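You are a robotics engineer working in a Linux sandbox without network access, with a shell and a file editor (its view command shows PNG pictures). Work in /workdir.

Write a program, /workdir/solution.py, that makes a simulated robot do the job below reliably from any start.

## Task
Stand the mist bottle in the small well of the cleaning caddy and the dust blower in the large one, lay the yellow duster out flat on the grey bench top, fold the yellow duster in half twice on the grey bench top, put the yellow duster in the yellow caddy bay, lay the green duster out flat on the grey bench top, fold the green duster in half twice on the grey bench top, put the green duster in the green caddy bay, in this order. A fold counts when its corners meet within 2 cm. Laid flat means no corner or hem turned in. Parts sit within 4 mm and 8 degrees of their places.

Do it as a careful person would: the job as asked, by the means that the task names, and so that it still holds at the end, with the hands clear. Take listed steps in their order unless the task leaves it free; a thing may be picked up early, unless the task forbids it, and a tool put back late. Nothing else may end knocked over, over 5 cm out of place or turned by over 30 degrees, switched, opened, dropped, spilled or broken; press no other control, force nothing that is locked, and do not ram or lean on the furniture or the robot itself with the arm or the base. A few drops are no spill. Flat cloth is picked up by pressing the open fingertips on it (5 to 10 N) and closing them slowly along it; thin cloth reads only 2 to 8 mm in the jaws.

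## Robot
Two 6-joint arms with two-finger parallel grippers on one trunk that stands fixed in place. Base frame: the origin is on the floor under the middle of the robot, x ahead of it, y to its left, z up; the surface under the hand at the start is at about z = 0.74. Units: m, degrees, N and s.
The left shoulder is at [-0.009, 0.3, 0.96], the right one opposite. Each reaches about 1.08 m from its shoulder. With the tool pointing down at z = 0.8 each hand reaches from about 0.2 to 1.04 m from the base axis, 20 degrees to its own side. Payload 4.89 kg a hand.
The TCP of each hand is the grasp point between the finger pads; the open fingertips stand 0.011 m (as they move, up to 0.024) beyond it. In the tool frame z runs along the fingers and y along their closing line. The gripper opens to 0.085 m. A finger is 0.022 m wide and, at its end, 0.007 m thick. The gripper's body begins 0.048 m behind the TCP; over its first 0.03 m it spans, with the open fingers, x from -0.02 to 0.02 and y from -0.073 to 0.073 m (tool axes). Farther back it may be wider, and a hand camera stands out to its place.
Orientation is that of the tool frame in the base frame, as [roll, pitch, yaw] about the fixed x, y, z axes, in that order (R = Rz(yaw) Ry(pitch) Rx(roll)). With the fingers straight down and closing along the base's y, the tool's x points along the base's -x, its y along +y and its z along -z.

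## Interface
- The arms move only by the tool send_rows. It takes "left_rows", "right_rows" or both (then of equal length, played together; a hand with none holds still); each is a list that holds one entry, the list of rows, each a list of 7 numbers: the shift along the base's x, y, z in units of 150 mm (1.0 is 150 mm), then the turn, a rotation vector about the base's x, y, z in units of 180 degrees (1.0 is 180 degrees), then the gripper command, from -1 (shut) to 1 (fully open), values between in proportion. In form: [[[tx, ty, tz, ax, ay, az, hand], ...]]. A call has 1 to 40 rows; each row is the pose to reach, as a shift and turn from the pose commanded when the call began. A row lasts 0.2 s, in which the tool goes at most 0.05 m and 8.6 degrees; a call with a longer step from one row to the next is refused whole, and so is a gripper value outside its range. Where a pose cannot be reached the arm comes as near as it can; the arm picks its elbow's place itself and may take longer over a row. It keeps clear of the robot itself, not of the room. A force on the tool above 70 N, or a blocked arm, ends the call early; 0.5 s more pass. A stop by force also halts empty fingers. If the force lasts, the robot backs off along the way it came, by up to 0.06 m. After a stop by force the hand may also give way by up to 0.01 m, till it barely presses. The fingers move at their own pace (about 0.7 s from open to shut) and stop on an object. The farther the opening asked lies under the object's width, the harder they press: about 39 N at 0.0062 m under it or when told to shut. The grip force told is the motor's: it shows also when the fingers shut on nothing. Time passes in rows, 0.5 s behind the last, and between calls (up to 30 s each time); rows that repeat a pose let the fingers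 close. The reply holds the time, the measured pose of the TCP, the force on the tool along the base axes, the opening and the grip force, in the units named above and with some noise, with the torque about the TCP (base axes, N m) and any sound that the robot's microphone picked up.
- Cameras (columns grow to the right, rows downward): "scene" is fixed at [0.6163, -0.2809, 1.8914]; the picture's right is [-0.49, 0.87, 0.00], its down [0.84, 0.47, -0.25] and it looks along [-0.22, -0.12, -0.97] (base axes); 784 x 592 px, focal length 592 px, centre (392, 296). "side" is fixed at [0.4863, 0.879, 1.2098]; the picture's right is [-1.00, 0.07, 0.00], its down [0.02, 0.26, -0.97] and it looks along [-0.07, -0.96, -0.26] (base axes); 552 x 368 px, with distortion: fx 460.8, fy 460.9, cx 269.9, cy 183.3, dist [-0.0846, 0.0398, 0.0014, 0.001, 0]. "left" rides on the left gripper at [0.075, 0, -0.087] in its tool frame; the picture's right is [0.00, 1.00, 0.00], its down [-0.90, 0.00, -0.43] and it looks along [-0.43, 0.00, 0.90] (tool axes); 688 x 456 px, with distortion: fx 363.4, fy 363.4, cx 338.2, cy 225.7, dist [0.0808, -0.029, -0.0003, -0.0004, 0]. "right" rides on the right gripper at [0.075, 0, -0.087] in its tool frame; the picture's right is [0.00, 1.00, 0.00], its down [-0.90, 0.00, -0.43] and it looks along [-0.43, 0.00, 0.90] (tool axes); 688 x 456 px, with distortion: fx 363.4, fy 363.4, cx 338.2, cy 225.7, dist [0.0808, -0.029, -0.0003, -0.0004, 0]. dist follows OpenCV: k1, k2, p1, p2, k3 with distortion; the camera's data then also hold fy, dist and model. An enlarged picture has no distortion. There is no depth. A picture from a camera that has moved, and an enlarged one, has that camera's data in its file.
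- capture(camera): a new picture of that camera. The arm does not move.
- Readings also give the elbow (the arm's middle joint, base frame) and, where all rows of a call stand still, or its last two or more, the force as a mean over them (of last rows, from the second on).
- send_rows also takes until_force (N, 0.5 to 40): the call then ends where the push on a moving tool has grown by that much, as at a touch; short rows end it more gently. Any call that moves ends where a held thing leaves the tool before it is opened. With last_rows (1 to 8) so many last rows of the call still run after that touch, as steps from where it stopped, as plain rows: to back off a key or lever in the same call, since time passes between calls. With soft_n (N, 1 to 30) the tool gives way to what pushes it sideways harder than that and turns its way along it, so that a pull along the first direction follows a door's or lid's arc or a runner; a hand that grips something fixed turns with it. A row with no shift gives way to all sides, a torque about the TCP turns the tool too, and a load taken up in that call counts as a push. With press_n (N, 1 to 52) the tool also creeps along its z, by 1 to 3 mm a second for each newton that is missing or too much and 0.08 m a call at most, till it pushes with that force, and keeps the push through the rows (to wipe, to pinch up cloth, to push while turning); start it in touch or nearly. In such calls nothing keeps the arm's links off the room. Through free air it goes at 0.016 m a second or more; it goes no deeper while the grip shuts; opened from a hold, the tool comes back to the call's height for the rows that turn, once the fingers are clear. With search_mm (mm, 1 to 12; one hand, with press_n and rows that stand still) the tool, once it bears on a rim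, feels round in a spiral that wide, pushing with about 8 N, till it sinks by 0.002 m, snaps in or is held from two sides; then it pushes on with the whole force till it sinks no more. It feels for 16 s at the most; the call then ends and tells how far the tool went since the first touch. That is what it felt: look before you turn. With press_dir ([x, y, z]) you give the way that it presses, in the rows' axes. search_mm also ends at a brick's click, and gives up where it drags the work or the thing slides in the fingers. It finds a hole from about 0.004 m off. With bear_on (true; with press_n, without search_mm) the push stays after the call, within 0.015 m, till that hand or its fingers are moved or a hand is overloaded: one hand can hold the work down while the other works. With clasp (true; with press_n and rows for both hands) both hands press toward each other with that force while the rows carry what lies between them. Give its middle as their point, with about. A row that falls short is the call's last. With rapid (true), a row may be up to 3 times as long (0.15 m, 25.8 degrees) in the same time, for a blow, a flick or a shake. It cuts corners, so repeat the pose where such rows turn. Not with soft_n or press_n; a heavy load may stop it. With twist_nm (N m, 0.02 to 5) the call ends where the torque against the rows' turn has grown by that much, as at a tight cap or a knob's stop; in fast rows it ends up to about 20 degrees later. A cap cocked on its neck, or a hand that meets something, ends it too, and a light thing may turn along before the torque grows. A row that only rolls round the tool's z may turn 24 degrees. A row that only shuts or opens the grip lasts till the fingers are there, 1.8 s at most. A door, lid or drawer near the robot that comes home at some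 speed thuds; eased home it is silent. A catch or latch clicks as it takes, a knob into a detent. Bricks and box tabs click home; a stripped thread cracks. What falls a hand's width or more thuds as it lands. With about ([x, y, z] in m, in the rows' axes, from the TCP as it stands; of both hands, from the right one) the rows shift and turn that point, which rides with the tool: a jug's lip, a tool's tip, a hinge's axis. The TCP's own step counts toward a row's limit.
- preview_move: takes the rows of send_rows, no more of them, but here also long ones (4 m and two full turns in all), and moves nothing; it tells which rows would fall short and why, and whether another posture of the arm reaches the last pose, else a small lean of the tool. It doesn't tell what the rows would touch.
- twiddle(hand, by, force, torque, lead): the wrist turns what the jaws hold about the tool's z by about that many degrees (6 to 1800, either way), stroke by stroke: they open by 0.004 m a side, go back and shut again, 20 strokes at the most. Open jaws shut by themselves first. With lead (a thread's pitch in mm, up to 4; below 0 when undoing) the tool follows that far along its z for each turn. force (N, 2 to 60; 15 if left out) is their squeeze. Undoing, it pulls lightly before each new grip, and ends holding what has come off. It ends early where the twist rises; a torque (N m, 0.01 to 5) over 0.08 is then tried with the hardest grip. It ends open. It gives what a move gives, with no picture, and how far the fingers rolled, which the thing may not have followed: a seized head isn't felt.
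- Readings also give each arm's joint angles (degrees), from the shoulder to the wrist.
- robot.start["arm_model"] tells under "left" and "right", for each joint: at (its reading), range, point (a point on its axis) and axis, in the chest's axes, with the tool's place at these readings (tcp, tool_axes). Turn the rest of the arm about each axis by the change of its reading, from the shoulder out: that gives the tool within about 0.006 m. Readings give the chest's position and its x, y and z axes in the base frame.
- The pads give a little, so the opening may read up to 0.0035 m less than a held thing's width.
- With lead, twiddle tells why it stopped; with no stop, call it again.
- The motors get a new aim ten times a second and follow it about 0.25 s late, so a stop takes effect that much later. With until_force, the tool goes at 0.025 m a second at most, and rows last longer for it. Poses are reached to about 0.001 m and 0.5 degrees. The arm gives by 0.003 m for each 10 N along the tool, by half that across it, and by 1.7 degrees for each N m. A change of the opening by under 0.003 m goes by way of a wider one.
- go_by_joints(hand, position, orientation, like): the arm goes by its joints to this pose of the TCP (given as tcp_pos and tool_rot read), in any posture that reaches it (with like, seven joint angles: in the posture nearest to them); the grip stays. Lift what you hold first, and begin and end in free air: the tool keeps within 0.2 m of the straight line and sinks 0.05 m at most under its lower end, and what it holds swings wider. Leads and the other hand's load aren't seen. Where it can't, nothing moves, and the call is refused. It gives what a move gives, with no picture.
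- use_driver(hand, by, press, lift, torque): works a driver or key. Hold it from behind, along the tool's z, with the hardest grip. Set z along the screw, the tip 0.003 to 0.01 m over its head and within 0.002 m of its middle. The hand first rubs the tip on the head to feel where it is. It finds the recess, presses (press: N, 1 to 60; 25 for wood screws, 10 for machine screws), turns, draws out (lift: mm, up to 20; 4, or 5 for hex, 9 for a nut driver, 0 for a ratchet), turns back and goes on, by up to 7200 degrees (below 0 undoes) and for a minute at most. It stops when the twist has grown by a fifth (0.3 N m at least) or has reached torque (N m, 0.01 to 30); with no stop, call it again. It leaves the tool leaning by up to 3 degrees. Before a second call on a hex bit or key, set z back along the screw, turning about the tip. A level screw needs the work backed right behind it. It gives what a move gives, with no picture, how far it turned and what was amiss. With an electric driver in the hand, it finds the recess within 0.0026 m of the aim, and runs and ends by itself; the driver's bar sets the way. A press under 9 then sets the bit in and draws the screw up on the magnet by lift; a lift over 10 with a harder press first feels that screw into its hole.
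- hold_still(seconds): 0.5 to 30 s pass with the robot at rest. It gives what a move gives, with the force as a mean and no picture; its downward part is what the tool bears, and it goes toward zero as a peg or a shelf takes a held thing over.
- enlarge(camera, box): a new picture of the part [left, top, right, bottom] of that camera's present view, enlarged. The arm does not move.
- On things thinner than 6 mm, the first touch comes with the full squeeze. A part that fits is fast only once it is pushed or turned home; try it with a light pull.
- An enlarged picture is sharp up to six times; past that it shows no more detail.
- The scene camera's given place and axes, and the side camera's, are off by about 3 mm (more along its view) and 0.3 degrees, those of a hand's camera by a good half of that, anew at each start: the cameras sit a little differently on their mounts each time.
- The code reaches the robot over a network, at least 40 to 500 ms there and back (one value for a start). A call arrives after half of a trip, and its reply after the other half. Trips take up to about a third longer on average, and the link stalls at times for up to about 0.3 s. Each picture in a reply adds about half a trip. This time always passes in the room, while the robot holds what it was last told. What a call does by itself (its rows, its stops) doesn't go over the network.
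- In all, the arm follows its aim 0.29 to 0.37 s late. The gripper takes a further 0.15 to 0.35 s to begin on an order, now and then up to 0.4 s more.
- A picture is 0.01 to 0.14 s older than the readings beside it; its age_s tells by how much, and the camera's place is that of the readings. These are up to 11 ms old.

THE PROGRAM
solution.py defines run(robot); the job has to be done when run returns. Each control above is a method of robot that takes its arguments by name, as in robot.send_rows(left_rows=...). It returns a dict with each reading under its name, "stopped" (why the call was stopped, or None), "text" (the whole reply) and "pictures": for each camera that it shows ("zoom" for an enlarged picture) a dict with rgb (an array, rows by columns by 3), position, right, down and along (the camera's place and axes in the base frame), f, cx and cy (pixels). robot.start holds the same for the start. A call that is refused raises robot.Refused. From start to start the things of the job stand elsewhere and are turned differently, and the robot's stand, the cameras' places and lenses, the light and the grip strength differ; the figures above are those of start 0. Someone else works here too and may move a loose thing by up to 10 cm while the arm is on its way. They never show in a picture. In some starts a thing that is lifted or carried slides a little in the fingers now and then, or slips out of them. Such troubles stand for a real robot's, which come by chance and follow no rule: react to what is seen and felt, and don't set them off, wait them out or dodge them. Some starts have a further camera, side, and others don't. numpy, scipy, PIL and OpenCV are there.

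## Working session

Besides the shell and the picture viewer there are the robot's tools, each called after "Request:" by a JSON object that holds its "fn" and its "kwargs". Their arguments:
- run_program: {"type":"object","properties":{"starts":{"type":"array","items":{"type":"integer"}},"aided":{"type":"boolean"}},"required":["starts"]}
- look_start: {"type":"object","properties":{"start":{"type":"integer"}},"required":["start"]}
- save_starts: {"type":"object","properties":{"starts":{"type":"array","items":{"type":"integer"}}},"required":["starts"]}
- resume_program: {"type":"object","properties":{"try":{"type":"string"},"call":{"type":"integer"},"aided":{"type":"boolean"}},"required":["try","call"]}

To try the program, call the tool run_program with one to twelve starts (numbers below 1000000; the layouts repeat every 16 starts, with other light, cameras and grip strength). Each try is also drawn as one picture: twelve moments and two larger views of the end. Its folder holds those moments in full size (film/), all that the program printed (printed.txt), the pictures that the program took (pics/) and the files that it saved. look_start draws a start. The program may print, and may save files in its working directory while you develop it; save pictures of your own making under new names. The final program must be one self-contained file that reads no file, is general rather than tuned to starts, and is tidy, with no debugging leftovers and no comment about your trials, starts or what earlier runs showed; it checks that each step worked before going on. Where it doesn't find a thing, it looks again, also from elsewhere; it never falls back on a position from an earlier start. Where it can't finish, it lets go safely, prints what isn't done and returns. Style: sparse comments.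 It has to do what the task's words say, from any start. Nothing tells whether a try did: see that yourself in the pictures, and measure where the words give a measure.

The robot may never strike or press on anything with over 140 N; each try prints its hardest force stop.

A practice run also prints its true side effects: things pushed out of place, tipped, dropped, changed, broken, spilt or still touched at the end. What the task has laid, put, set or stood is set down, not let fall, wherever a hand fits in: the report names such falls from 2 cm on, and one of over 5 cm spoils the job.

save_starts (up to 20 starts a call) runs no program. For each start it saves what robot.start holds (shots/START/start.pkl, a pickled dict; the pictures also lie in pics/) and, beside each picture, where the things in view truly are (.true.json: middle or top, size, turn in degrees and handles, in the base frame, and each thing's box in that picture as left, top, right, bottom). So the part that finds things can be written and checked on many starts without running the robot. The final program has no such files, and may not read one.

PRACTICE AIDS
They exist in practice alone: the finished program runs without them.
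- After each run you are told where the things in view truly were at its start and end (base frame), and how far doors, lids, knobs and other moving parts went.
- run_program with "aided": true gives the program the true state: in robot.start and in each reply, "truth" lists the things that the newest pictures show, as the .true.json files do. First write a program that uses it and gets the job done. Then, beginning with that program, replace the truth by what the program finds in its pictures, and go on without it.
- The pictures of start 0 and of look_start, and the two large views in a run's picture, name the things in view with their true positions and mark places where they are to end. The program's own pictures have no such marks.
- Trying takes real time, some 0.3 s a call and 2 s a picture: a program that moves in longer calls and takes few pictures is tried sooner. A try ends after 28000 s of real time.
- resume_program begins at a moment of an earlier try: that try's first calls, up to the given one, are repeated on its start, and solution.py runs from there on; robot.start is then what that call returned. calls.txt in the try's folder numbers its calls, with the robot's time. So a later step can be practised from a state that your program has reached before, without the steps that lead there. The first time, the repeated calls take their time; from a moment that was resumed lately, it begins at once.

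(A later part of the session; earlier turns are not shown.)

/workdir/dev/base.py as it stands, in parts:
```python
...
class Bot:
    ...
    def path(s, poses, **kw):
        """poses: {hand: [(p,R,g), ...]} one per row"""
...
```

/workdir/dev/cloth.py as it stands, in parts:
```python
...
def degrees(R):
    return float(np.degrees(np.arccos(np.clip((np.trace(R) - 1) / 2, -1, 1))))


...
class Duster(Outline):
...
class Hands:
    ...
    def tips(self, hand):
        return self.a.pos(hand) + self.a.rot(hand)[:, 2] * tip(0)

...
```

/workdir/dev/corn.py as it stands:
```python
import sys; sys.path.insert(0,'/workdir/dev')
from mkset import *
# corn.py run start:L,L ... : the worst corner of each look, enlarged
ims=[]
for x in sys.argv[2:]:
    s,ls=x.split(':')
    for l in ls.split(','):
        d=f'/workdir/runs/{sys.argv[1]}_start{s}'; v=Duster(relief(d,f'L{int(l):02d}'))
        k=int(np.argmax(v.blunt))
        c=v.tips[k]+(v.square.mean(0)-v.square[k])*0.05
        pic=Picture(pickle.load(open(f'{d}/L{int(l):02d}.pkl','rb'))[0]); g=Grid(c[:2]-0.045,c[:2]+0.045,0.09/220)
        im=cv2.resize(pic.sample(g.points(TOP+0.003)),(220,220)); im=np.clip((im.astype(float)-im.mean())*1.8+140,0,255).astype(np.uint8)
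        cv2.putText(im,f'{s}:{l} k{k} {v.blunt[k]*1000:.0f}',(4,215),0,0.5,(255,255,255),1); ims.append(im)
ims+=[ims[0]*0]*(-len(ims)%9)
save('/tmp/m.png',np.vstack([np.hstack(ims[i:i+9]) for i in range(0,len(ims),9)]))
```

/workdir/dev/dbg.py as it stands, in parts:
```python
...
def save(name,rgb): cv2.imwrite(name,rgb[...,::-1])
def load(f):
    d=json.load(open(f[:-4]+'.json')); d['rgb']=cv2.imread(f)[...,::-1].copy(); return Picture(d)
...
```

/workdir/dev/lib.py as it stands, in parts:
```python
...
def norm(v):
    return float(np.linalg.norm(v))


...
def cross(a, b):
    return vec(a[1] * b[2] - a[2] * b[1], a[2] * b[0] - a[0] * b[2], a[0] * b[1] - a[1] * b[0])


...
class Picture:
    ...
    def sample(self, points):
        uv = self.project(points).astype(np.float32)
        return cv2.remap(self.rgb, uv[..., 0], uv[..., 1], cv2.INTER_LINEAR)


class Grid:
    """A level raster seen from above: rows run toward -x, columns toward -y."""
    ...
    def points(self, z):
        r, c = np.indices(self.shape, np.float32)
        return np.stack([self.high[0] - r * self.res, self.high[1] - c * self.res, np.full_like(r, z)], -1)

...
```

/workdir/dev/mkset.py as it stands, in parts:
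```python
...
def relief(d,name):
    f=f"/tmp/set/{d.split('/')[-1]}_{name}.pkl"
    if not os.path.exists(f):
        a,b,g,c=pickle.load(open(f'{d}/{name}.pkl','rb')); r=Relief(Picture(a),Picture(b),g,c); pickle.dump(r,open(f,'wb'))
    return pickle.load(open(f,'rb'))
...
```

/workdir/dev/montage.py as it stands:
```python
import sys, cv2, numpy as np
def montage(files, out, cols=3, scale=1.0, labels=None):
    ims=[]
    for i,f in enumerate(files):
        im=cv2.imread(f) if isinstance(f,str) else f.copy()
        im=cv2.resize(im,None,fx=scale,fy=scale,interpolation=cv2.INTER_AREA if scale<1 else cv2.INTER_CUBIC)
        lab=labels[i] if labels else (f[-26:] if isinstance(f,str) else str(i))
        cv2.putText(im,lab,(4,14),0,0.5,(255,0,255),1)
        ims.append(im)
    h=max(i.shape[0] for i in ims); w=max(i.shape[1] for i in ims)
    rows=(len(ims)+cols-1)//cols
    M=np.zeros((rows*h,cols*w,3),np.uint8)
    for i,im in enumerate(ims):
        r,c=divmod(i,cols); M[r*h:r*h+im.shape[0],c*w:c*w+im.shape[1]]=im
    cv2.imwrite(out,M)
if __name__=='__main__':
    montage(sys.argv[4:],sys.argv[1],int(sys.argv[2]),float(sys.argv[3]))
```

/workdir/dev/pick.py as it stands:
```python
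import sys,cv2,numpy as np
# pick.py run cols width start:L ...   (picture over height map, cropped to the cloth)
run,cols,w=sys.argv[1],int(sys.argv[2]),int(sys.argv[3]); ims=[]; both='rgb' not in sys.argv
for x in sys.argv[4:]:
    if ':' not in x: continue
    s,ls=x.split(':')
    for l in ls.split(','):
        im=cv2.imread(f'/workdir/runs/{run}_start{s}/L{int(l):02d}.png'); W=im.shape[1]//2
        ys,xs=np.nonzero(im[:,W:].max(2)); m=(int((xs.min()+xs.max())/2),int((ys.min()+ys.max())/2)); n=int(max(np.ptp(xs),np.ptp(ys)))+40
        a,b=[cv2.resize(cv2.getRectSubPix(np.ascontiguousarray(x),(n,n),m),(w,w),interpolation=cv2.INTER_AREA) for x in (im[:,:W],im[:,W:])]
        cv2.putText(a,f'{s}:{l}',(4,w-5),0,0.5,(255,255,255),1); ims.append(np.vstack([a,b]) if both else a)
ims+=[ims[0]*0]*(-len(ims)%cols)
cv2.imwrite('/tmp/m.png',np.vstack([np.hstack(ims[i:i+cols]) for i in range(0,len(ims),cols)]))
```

View /tmp/m.png

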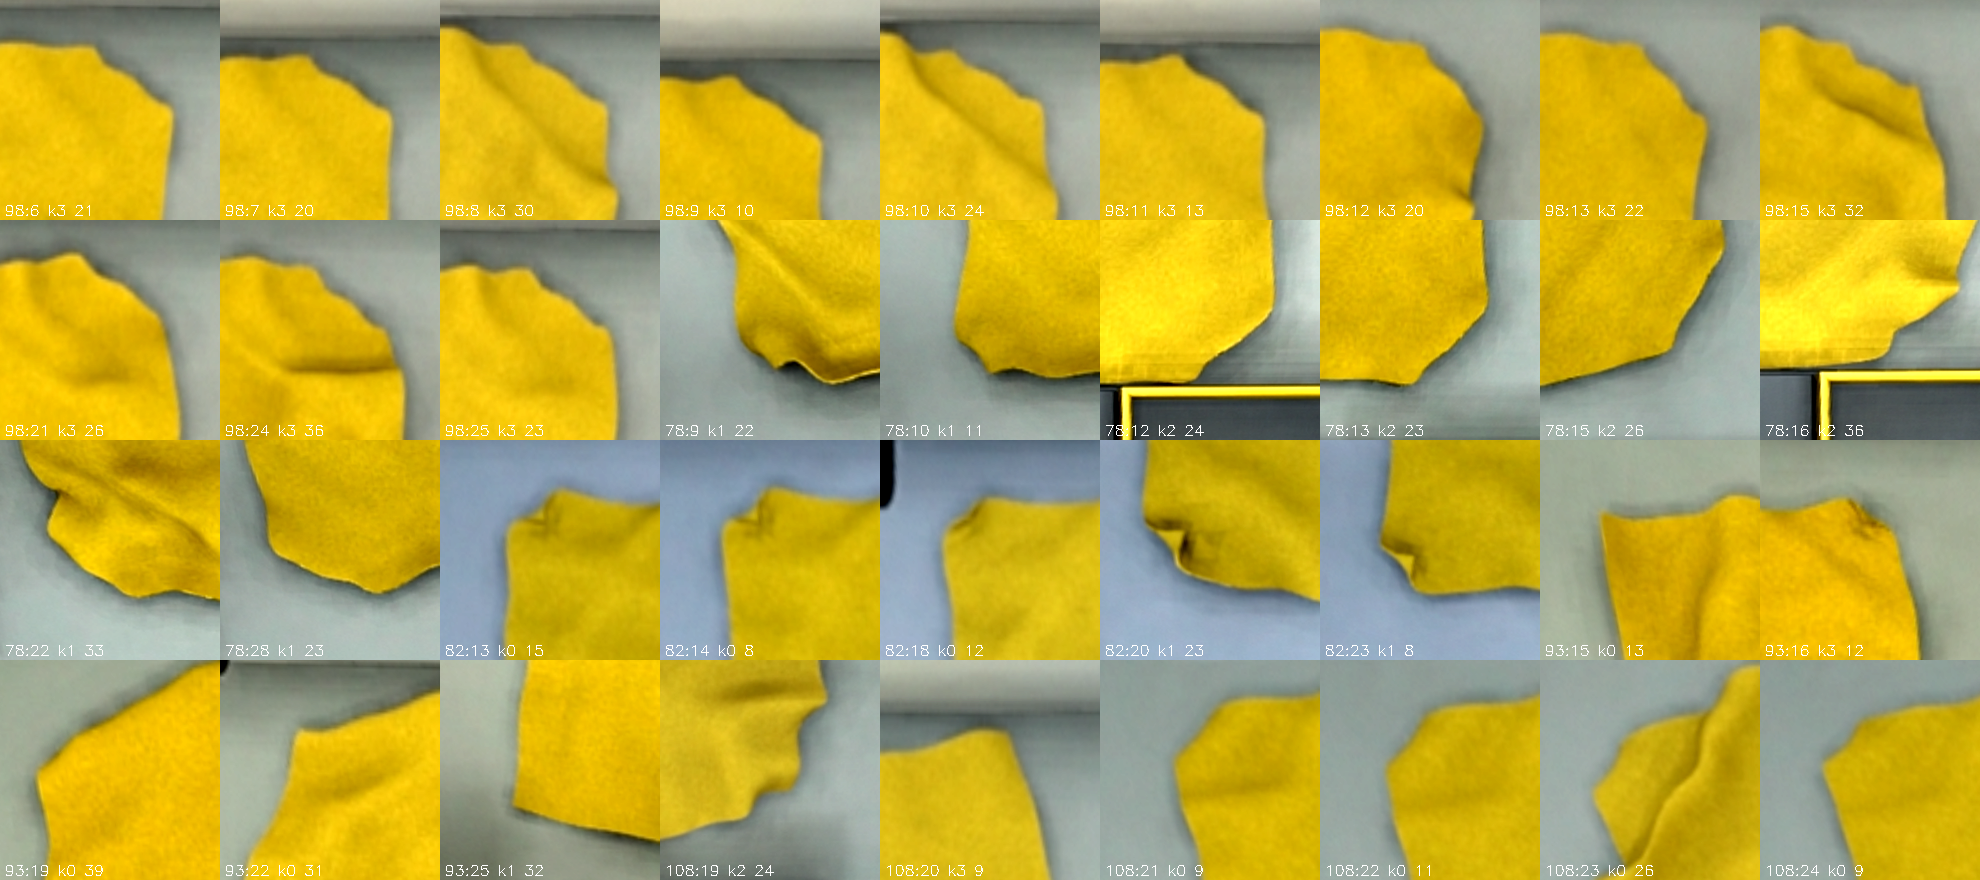

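```bash
cd /workdir && python3 dev/pick.py 018 5 390 98:2,3,4,5,6 78:5,6,7,8,9 82:10,11,12,13,14 108:16,17,18,19,21 rgb; grep -E "pinched|landed|laid|look" runs/018_start98/log.txt | head -24 | cut -c1-170
```

```text
[6|9|c4] look L01 right area 0.1956 sides [0.17,0.149,0.033,0.126] top 0.09727 wavy 0.03894 blunt [0.004,0.,0.002,0.001] corners (0.1301 0.05817 0.03223 0.02527 0)
[22|143|c8] pinched right [0.7166, -0.4861, 0.7736] [-180.0, 0.2, 153.2] F[-0.01, -0.14, 7.29] w=0.0088 ff=22.7
[40|204|c15] look L02 right area 0.4103 sides [0.154,0.205,0.169,0.32] top 0.03166 wavy 0.02686 blunt [0.024,0.004,0.02,0.032] corners (0.3299 0.1961 0.1406 0.0749 0.0502
[55|254|c20] pinched right [0.7767, -0.0027, 0.7674] [-180.0, 0.3, -90.0] F[1.06, 1.05, 5.43] w=0.0043 ff=23.8
[55|254|c20] pinched left [0.8041, 0.1346, 0.7662] [-179.9, 0.3, 174.5] F[-0.26, -0.53, 0.56] w=0.0031 ff=23.9
[66|311|c25] laid False left [0.8927, 0.0672, 0.7757] [180.0, 0.0, -173.3] F[0.0, -0.5, 0.3] w=0.0031 ff=23.9 right [0.8905, -0.0691, 0.7754] [-180.0, -0.1, -78.2] F[0.0,
[74|331|c30] look L03 right area 0.2687 sides [0.119,0.179,0.145,0.228] top 0.03973 wavy 0.0288 blunt [0.032,0.012,0.04,0.007] corners (0.465 0.02147 0 0 0)
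[89|377|c34] pinched right [0.883, -0.0814, 0.7676] [179.1, 8.1, -156.1] F[0.15, -7.29, 8.34] w=0.0023 ff=24.0
[89|377|c34] pinched left [0.8749, 0.032, 0.7665] [-179.7, 0.5, 151.1] F[-0.23, 8.42, 5.55] w=0.0041 ff=24.0
[100|426|c39] laid True left [0.9119, 0.054, 0.7704] [-179.4, 8.8, 145.7] F[-0.4, 5.0, 3.8] w=0.0041 ff=23.6 right [0.9115, -0.0514, 0.7724] [179.6, 8.3, -161.6] F[1.5, -
[101|433|c40] landed right [0.9117, -0.0512, 0.7724] [179.6, 8.4, -161.7] F[1.17, -5.44, 2.68] w=0.0022 ff=23.9
[101|433|c40] landed left [0.9119, 0.0541, 0.7701] [-179.4, 8.7, 145.7] F[-1.13, 5.04, 2.68] w=0.0041 ff=23.1
[104|441|c41] unpinched right [0.9215, -0.0774, 0.7626] [179.9, 8.2, -161.6] F[-1.1, 0.7, 4.4] w=0.0506 ff=1.4
[104|441|c41] unpinched left [0.9296, 0.0776, 0.7644] [-179.7, 8.2, 145.9] F[-1.0, 0.1, 5.8] w=0.0505 ff=0.5
[110|450|c45] look L04 right area 0.4071 sides [0.226,0.091,0.252,0.223] top 0.04641 wavy 0.024 blunt [0.004,0.002,0.022,0.024] corners (0.8395 0.1783 0.1667 0.1335 0)
[123|471|c50] pinched right [0.926, -0.0188, 0.7676] [179.8, 16.4, -166.1] F[-0.06, -0.24, 1.72] w=0.0026 ff=24.3
[130|494|c52] landed right [0.7927, -0.1793, 0.7688] [-180.0, 0.0, -179.8] F[-0.26, 0.6, 4.49] w=0.0026 ff=23.3
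[133|501|c53] unpinched right [0.7918, -0.2033, 0.7628] [179.7, 0.1, -179.8] F[-0.3, 0.7, 3.4] w=0.0509 ff=0.7
[138|510|c57] look L05 right area 0.5949 sides [0.303,0.132,0.311,0.289] top 0.02441 wavy 0.01552 blunt [0.022,0.024,0.01,0.032] corners (0.9633 0.85 0.6221 0.06464 0)
[152|541|c62] pinched right [0.8365, -0.0142, 0.7661] [-179.3, 0.4, -96.7] F[0.0, 0.36, 2.28] w=0.0027 ff=24.0
[152|541|c62] pinched left [0.6923, 0.0857, 0.7657] [-180.0, 0.1, -163.7] F[0.03, 0.2, 2.04] w=0.0017 ff=23.6
[163|580|c67] laid True left [0.9098, 0.0848, 0.7681] [-179.9, 4.1, 142.1] F[-0.3, -0.2, 0.3] w=0.0017 ff=23.7 right [0.9104, -0.088, 0.7698] [180.0, 4.0, -151.2] F[0.0, 
[166|592|c69] landed right [0.9102, -0.0879, 0.7663] [180.0, 4.0, -151.2] F[-0.3, -0.11, 3.82] w=0.0024 ff=24.1
[166|592|c69] landed left [0.9098, 0.0849, 0.7669] [-179.9, 4.1, 142.0] F[-0.52, 0.33, 4.37] w=0.0017 ff=24.3
```

View /tmp/m.png

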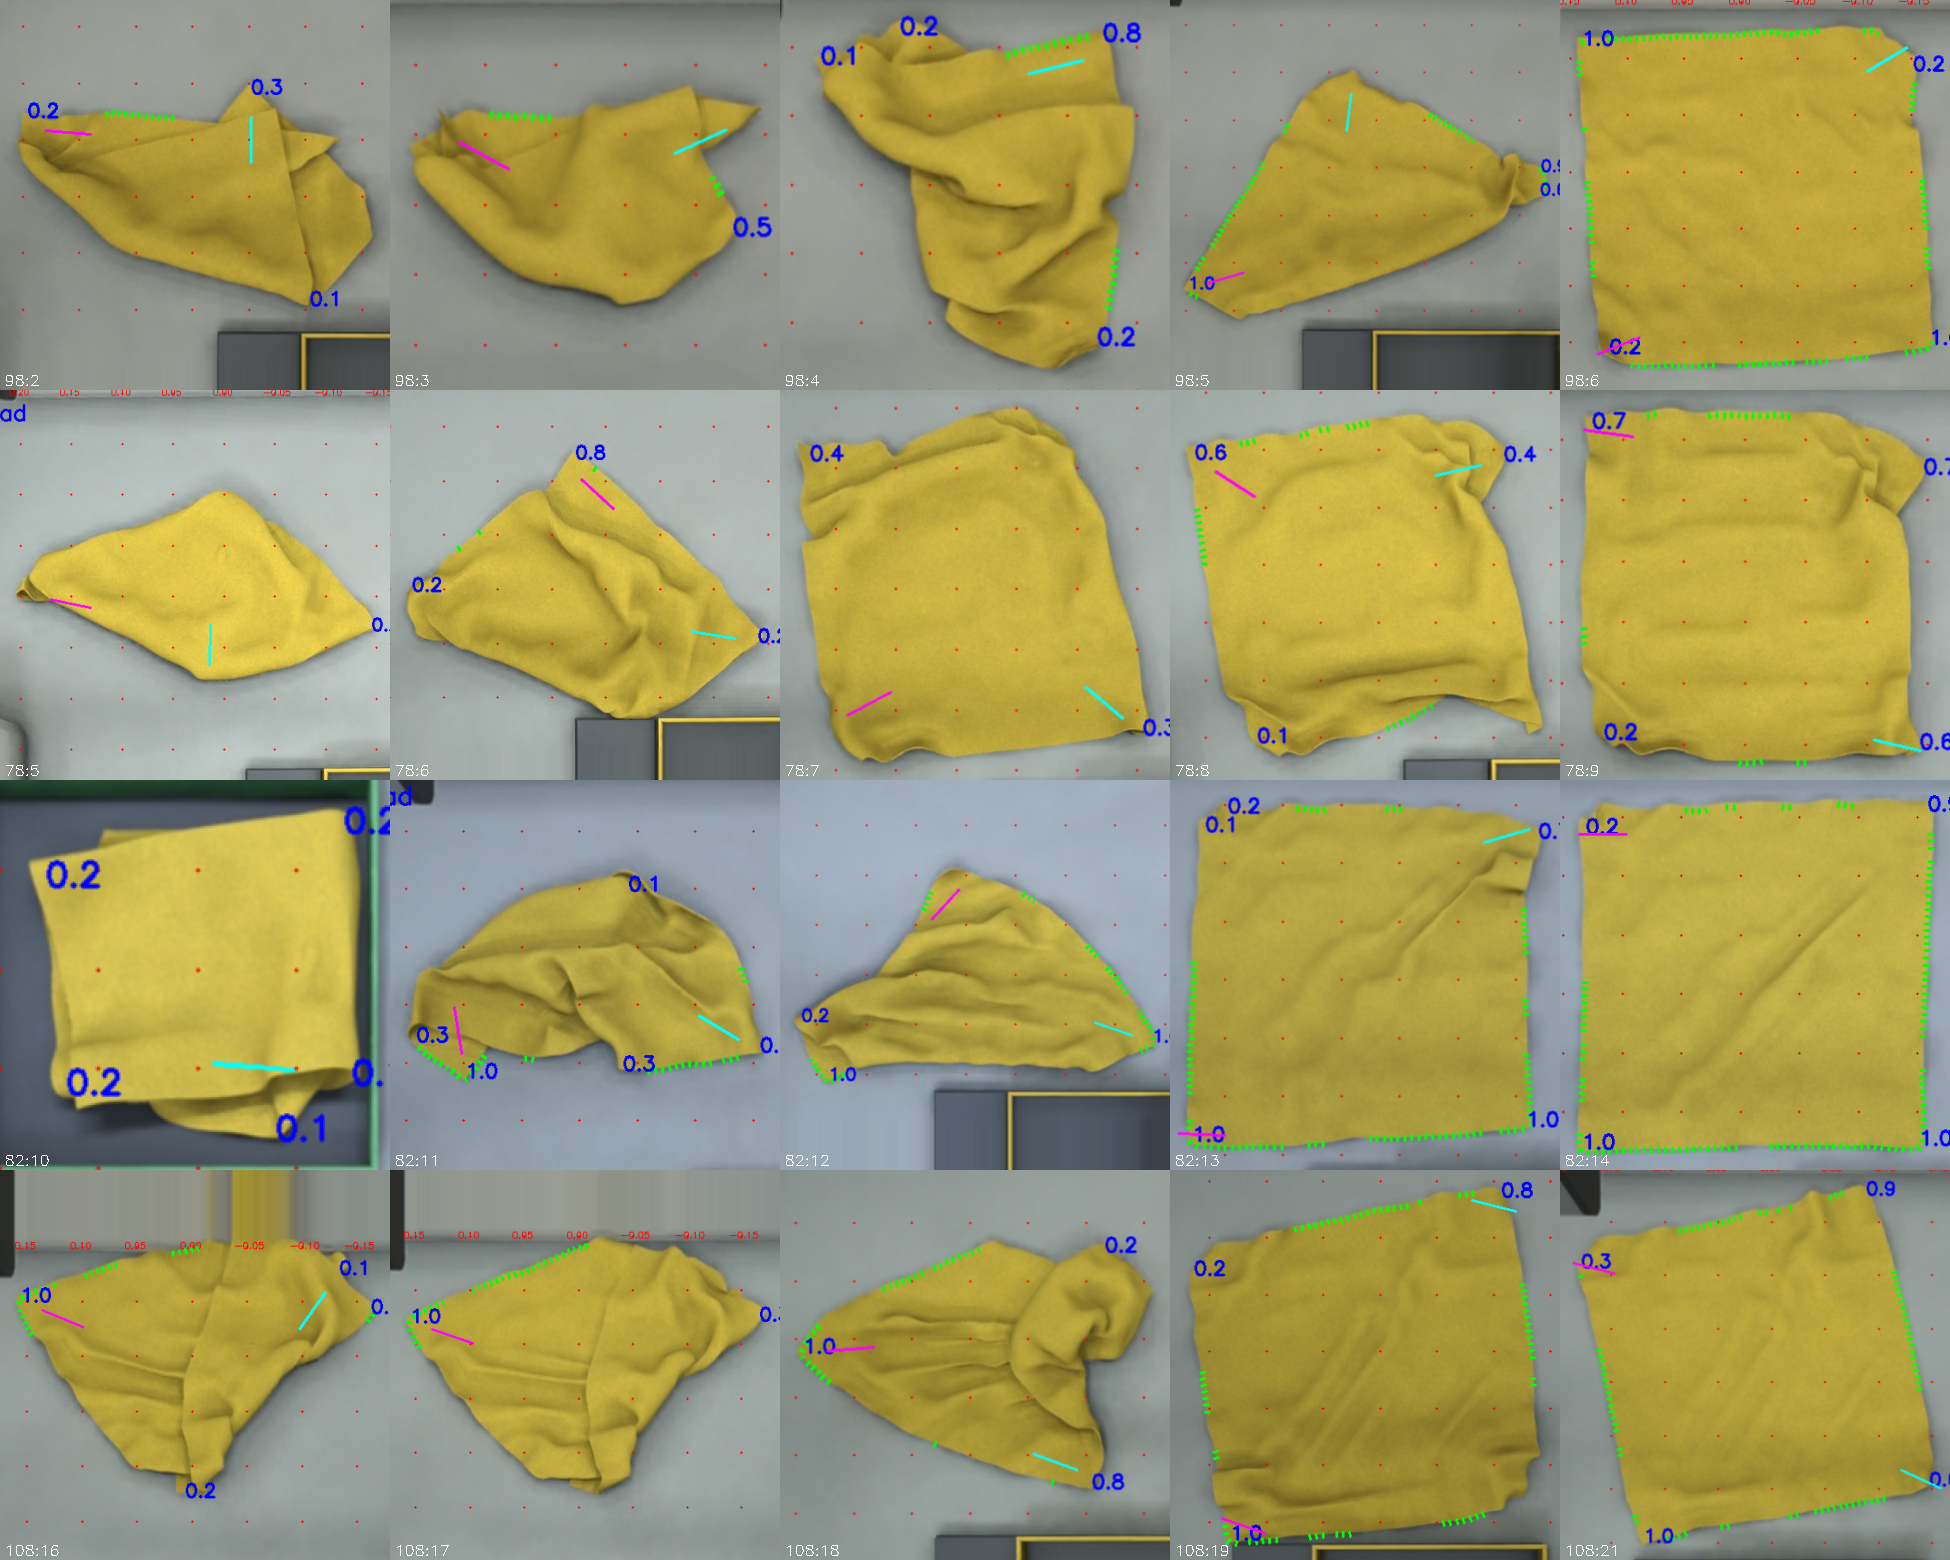

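```bash
cd /workdir && for s in 108 78 80 82 83 84 92 93 96 98 99; do echo -n "$s: "; grep -E "hung|FOLD" runs/018_start$s/log.txt | awk '/FOLD/{printf "\n    "} /hung/{printf "%s %s %s | ", substr($3,1,1), $(NF-1), $NF}'; echo; done; grep "look L06" runs/018_start82/log.txt; python3 dev/corn.py 018 82:5,6,11,12 83:4,16 108:4 92:5,14,18
```

```text
108: 
    l w=0.0024 ff=24.0 | r w=0.0024 ff=23.4 | l w=0.0028 ff=8.8 | r w=0.0041 ff=23.2 | r w=0.0048 ff=24.2 | 
78: 
    l w=0.0023 ff=29.9 | r w=0.0023 ff=29.5 | l w=0.0024 ff=29.5 | r w=0.0023 ff=29.5 | r w=0.003 ff=29.7 | 
80: 
    l w=0.0024 ff=39.8 | r w=0.0024 ff=38.6 | l w=0.0021 ff=39.9 | r w=0.0023 ff=36.2 | r w=0.0061 ff=31.0 | 
82: 
    l w=0.0025 ff=23.3 | r w=0.0024 ff=23.0 | l w=0.0036 ff=23.0 | r w=0.0024 ff=23.0 | r w=0.0111 ff=18.9 | 
    l w=0.0026 ff=22.7 | r w=0.0024 ff=23.1 | l w=0.0021 ff=22.7 | r w=0.0033 ff=22.5 | r w=0.0078 ff=20.2 | 
83: 
    l w=0.0024 ff=35.6 | r w=0.0018 ff=35.8 | l w=0.0036 ff=35.5 | r w=0.0019 ff=35.6 | r w=0.0045 ff=8.0 | 
    l w=0.0025 ff=35.8 | r w=0.0024 ff=35.1 | l w=0.0021 ff=36.2 | r w=0.0022 ff=36.0 | r w=0.0037 ff=36.2 | 
84: 
    l w=0.0021 ff=40.8 | r w=0.0023 ff=41.3 | l w=0.0023 ff=39.9 | r w=0.0019 ff=41.4 | r w=0.0044 ff=40.8 | 
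92: 
    l w=0.0023 ff=23.5 | r w=0.0026 ff=23.6 | l w=0.0031 ff=23.8 | r w=0.0025 ff=22.1 | r w=0.0034 ff=24.1 | 
    l w=0.0022 ff=23.5 | r w=0.0024 ff=23.8 | l w=0.003 ff=23.6 | r w=0.0023 ff=23.7 | r w=0.0027 ff=23.5 | 
93: 
    l w=0.0024 ff=27.4 | r w=0.0025 ff=26.7 | l w=0.0023 ff=26.8 | r w=0.0042 ff=26.7 | r w=0.0044 ff=26.7 | 
96: 
    l w=0.0025 ff=33.0 | r w=0.0024 ff=32.9 | l w=0.0028 ff=32.7 | r w=0.0022 ff=33.1 | r w=0.0065 ff=25.2 | 
98: 
    l w=0.0025 ff=24.2 | r w=0.0023 ff=24.3 | l w=0.0042 ff=23.8 | r w=0.0025 ff=23.9 | r w=0.004 ff=23.7 | 
99: 
    l w=0.0024 ff=35.6 | r w=0.0023 ff=36.5 | l w=0.0021 ff=36.0 | r w=0.0027 ff=35.6 | r w=0.0038 ff=35.7 | 
[161|583|c71] look L06 right area 0.9783 sides [0.283,0.296,0.287,0.282] top 0.01257 wavy 0.005742 blunt [0.006,0.004,0.002,0.002] corners (1 0.9835 0.9752 0.5435)
```

```bash
cd /workdir && python3 dev/montage.py /tmp/P.png 4 0.85 runs/018_start{108,92,84,98,99,83}/P0[123].png runs/018_start{82,92}/P0[456].png
```

```text
(no output)
```

View /tmp/P.png

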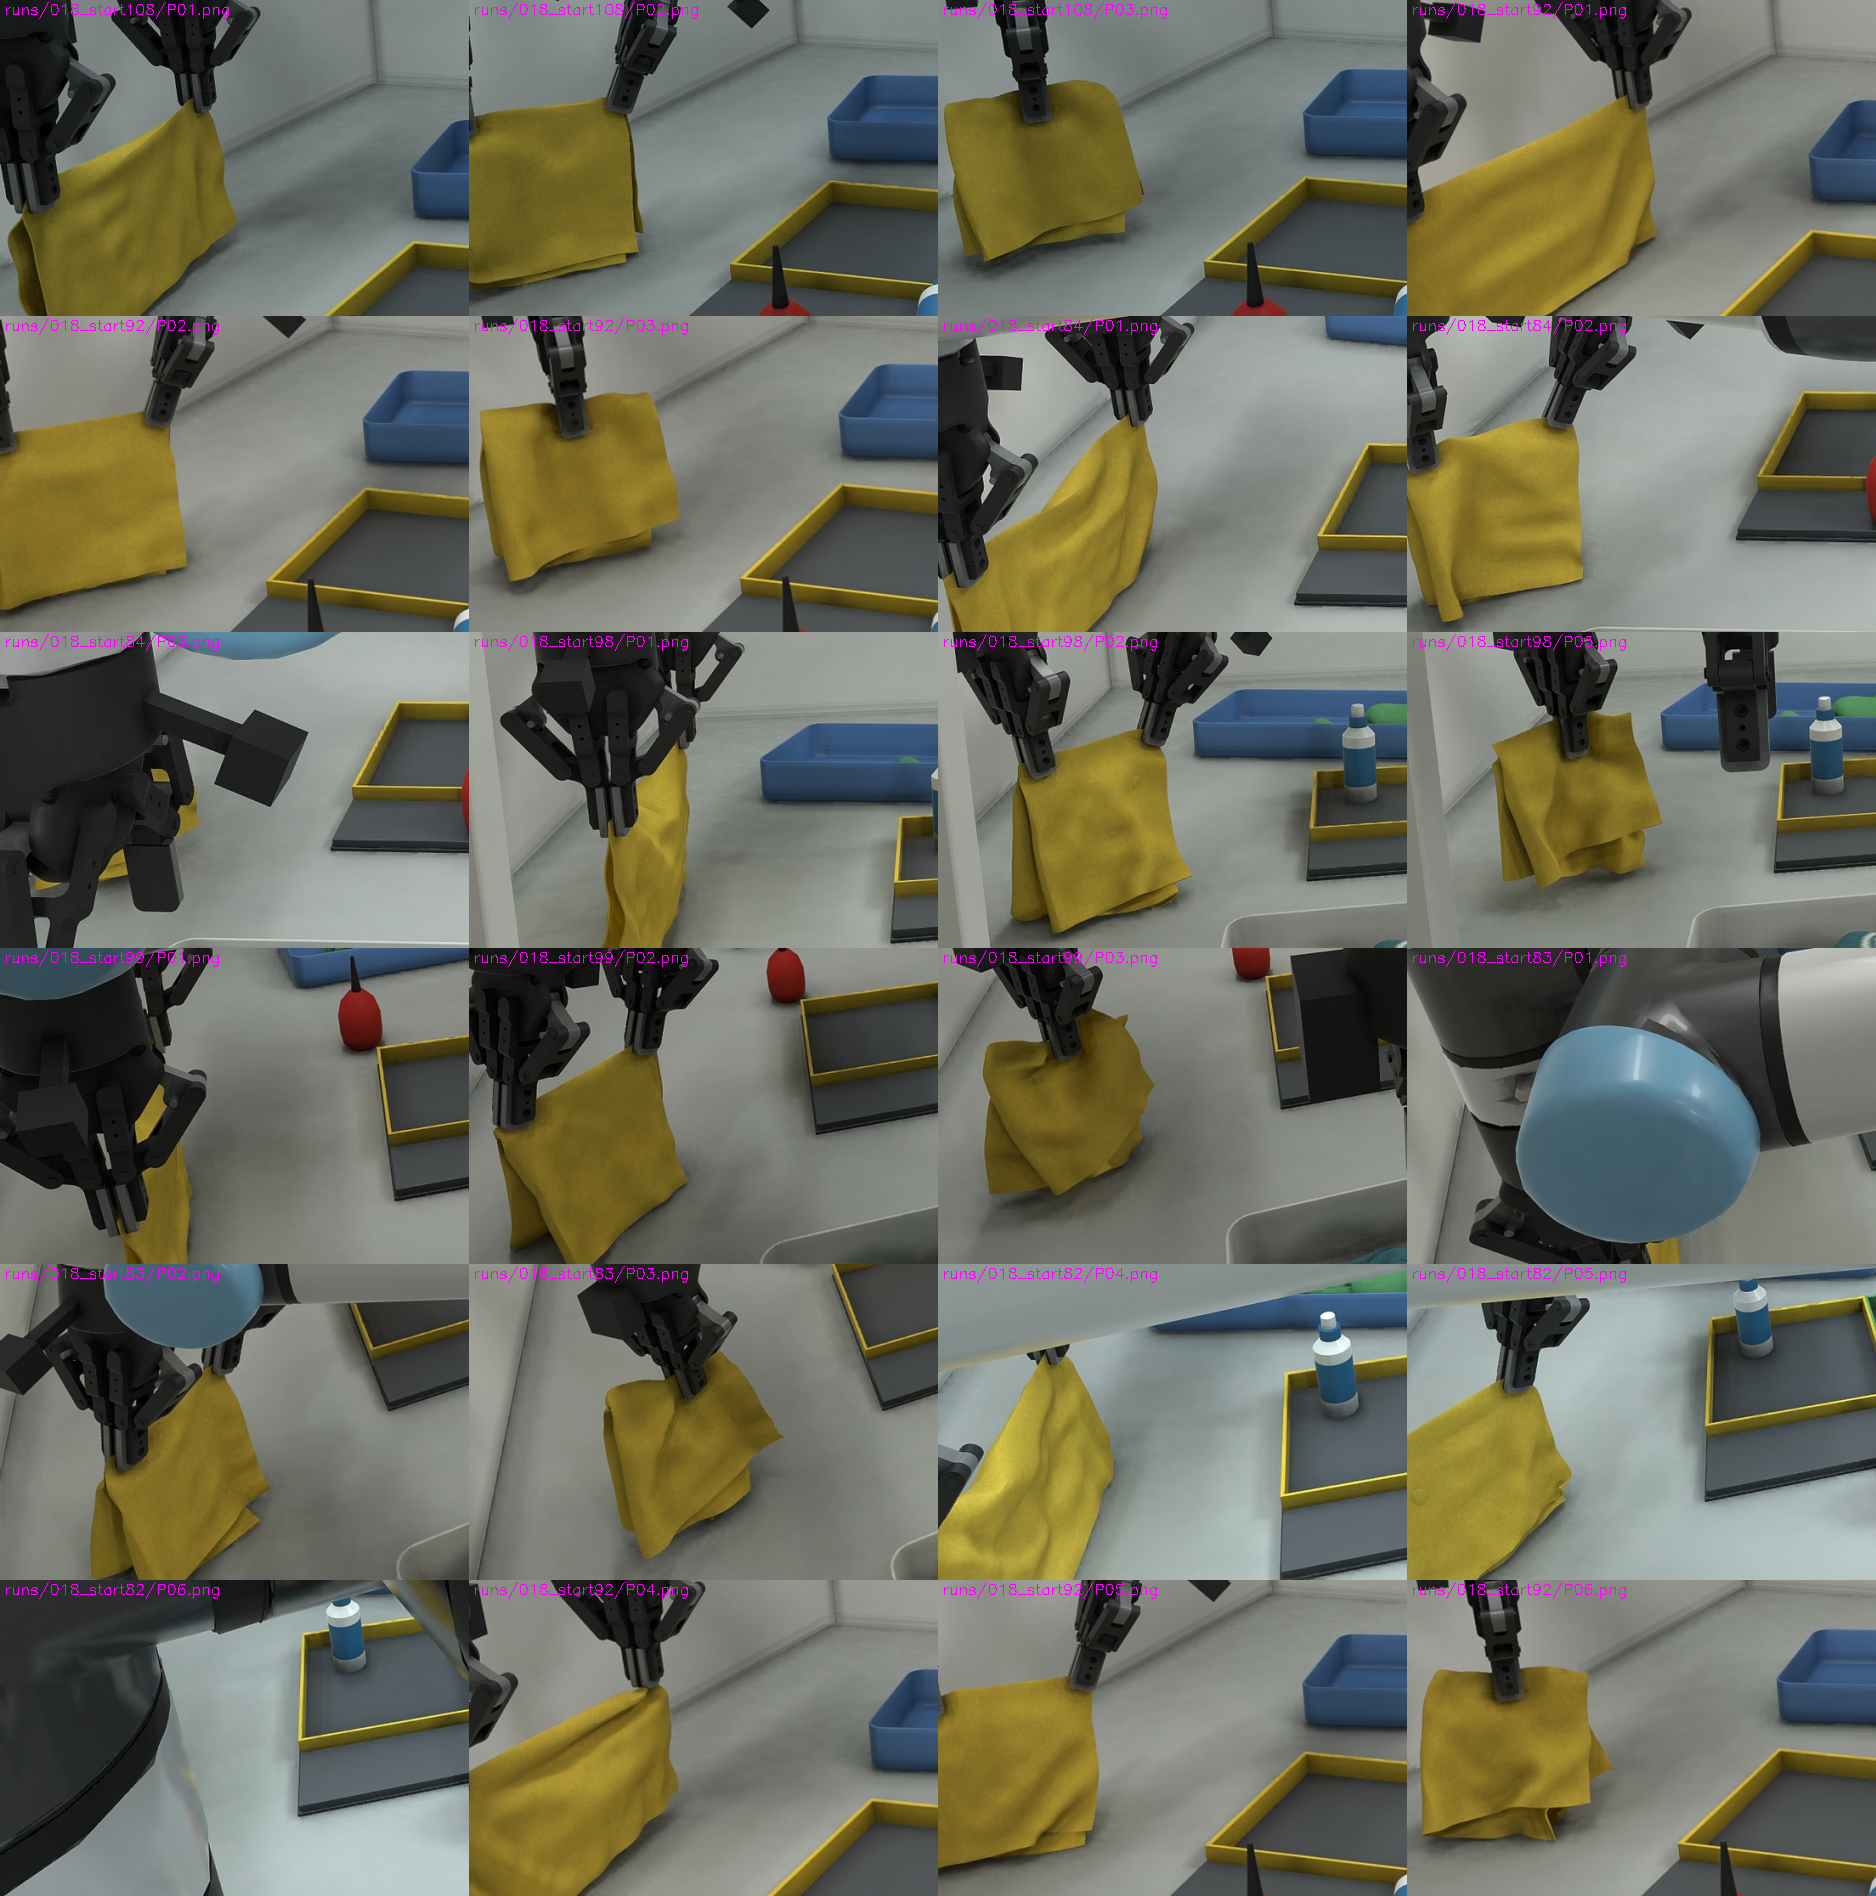

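View /tmp/m.png

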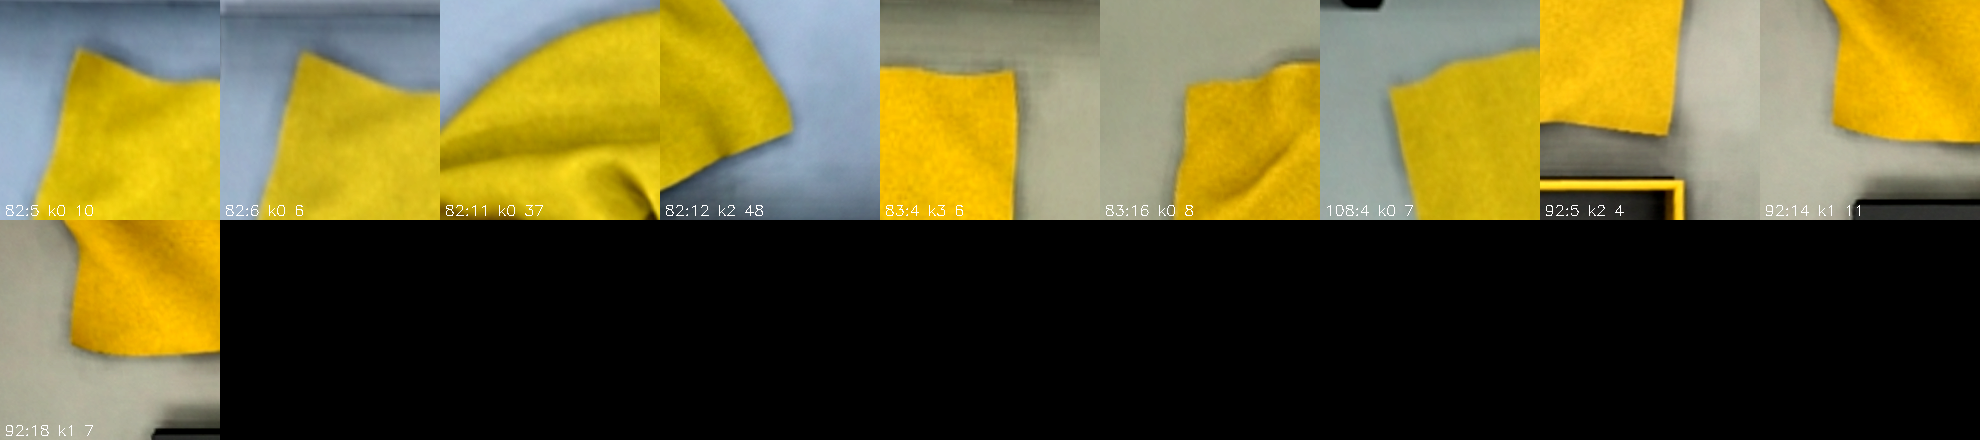

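```bash
cd /workdir && python3 - <<'EOF'
import cv2,numpy as np
a=cv2.imread('runs/018_start78/F30.png')[40:200,400:600]; b=cv2.imread('runs/018_start98/F27.png')[30:250,340:600]; c=cv2.imread('runs/018_start83/F06.png')[70:230,400:600]; d=cv2.imread('runs/018_start82/F25.png')[20:200,160:380]; e=cv2.imread('runs/018_start82/G26.png')[50:230,200:420];f=cv2.imread('runs/018_start78/G31.png')[110:270,400:600]
ims=[cv2.resize(x,(600,480),interpolation=cv2.INTER_CUBIC) for x in (a,b,c,d,e,f)]
cv2.imwrite('/tmp/c.png',np.vstack([np.hstack(ims[:3]),np.hstack(ims[3:])]))
EOF
```

```text
(no output)
```

View /tmp/c.png

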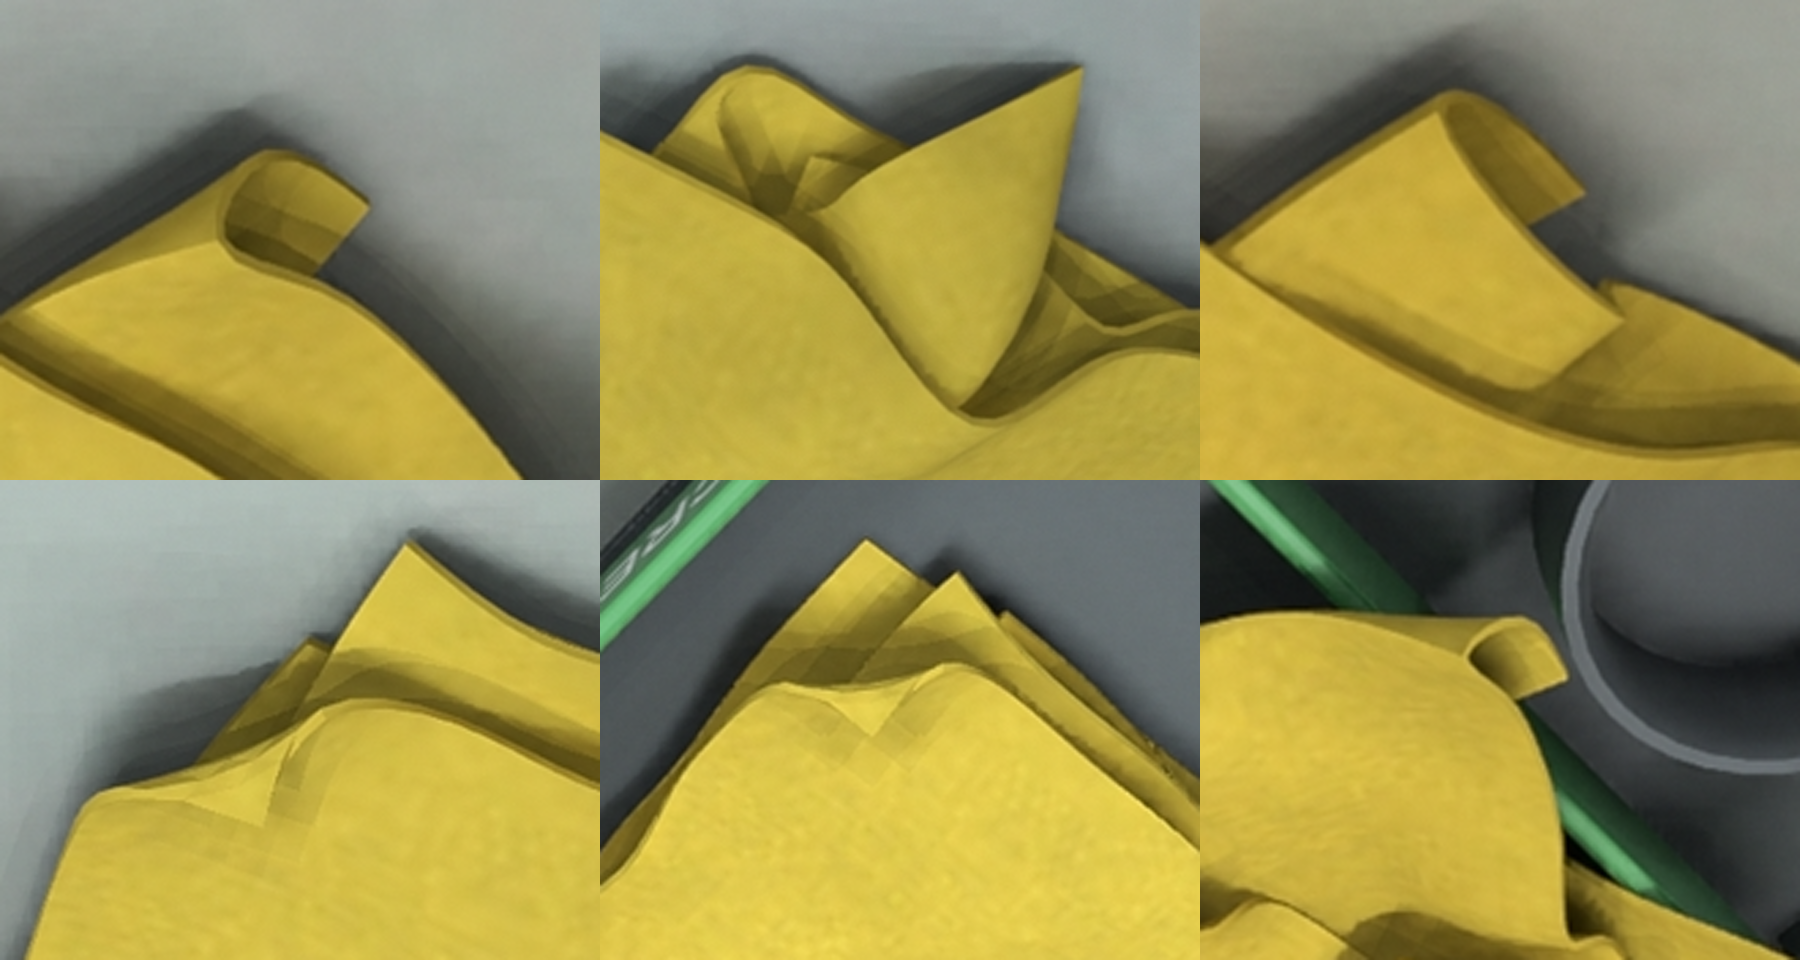

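```bash
cd /workdir && cat dev/mkset.py | head -20; cat > dev/sharp_t.py <<'EOF'
import sys; sys.path.insert(0,'/workdir/dev')
from mkset import *
import glob,re
out=[]
for d in sorted(glob.glob('/workdir/runs/01[78]_start*')):
    for l in open(d+'/log.txt'):
        w=l.split()
        if len(w)>5 and w[1]=='look' and 0.9<float(w[5])<1.1:
            v=Duster(relief(d,w[2])); pic=Picture(pickle.load(open(f'{d}/{w[2]}.pkl','rb'))[0])
            for k in range(4):
                c=v.tips[k]; g=Grid(c[:2]-0.04,c[:2]+0.04,0.08/110)
                im=cv2.resize(pic.sample(g.points(TOP+0.003)),(110,110))
                out.append((d[-12:]+w[2],k,v.xy.copy(),v.tips[k],v.blunt[k],im))
pickle.dump(out,open('/tmp/corners.pkl','wb')); print(len(out))
EOF
time python3 dev/sharp_t.py
```

```text
import sys,glob,re,os; sys.path.insert(0,'/workdir/dev')
from cloth import *
os.makedirs('/tmp/set',exist_ok=True)
def relief(d,name):
    f=f"/tmp/set/{d.split('/')[-1]}_{name}.pkl"
    if not os.path.exists(f):
        a,b,g,c=pickle.load(open(f'{d}/{name}.pkl','rb')); r=Relief(Picture(a),Picture(b),g,c); pickle.dump(r,open(f,'wb'))
    return pickle.load(open(f,'rb'))
def actions(run):
    for d in sorted(glob.glob(f'/workdir/runs/{run}_start*')):
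        cur=None
        for l in open(d+'/log.txt'):
            w=l.split()
            if len(w)<2: continue
            if w[1]=='look':
                if cur and 'w' in cur and 'ij' in cur: yield dict(cur,after=float(w[5]))
                cur=dict(d=d,name=w[2],area=float(w[5]),best=None)
            elif w[1]=='option' and w[-1]!=cur['best'] and w[-1]!='None':
                cur['best']=w[-1]; cur['ij']=[np.array(eval(x)) for x in w[3:5]]
            elif w[1]=='taut': cur['w']=(float(w[9])*1000,float(w[10])*1000); cur['taut']=float(w[2])
804
real	2m53.026s
user	1m51.026s
sys	0m31.357s
```

```bash
cd /workdir && cat > /tmp/s2.py <<'EOF'
import sys; sys.path.insert(0,'/workdir/dev')
from cloth import *
out=pickle.load(open('/tmp/corners.pkl','rb'))
def turning(xy,k):
    a, b = xy - np.roll(xy, k, 0), np.roll(xy, -k, 0) - xy
    return np.degrees(np.arctan2(np.cross(a, b)[:, 2], (a * b).sum(1)))
res=[]
for name,k,xy,tip_,bl,im in out:
    near=np.linalg.norm(xy-tip_,axis=1)<0.025
    m=np.minimum(turning(xy,5),np.minimum(turning(xy,9),turning(xy,14)))[near].max()
    res.append((m,bl,name,k,im))
res.sort(key=lambda r:r[0])
print(np.histogram([r[0] for r in res],bins=np.arange(30,120,5)))
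ims=[]
for m,bl,name,k,im in res[60:60+17*9]:
    im=np.clip((im.astype(float)-im.mean())*1.6+140,0,255).astype(np.uint8); cv2.putText(im,f'{m:.0f} {bl*1000:.0f}',(2,106),0,0.45,(0,0,255),1); ims.append(im)
save('/tmp/m.png',np.vstack([np.hstack(ims[i:i+17]) for i in range(0,len(ims),17)]))
EOF
python3 /tmp/s2.py
```

```text
(array([  6,  26,  36,  22,  25,  29,  36,  88, 156, 155, 153,  53,   7,
         4,   1,   0,   1]), array([ 30,  35,  40,  45,  50,  55,  60,  65,  70,  75,  80,  85,  90,
        95, 100, 105, 110, 115]))
```

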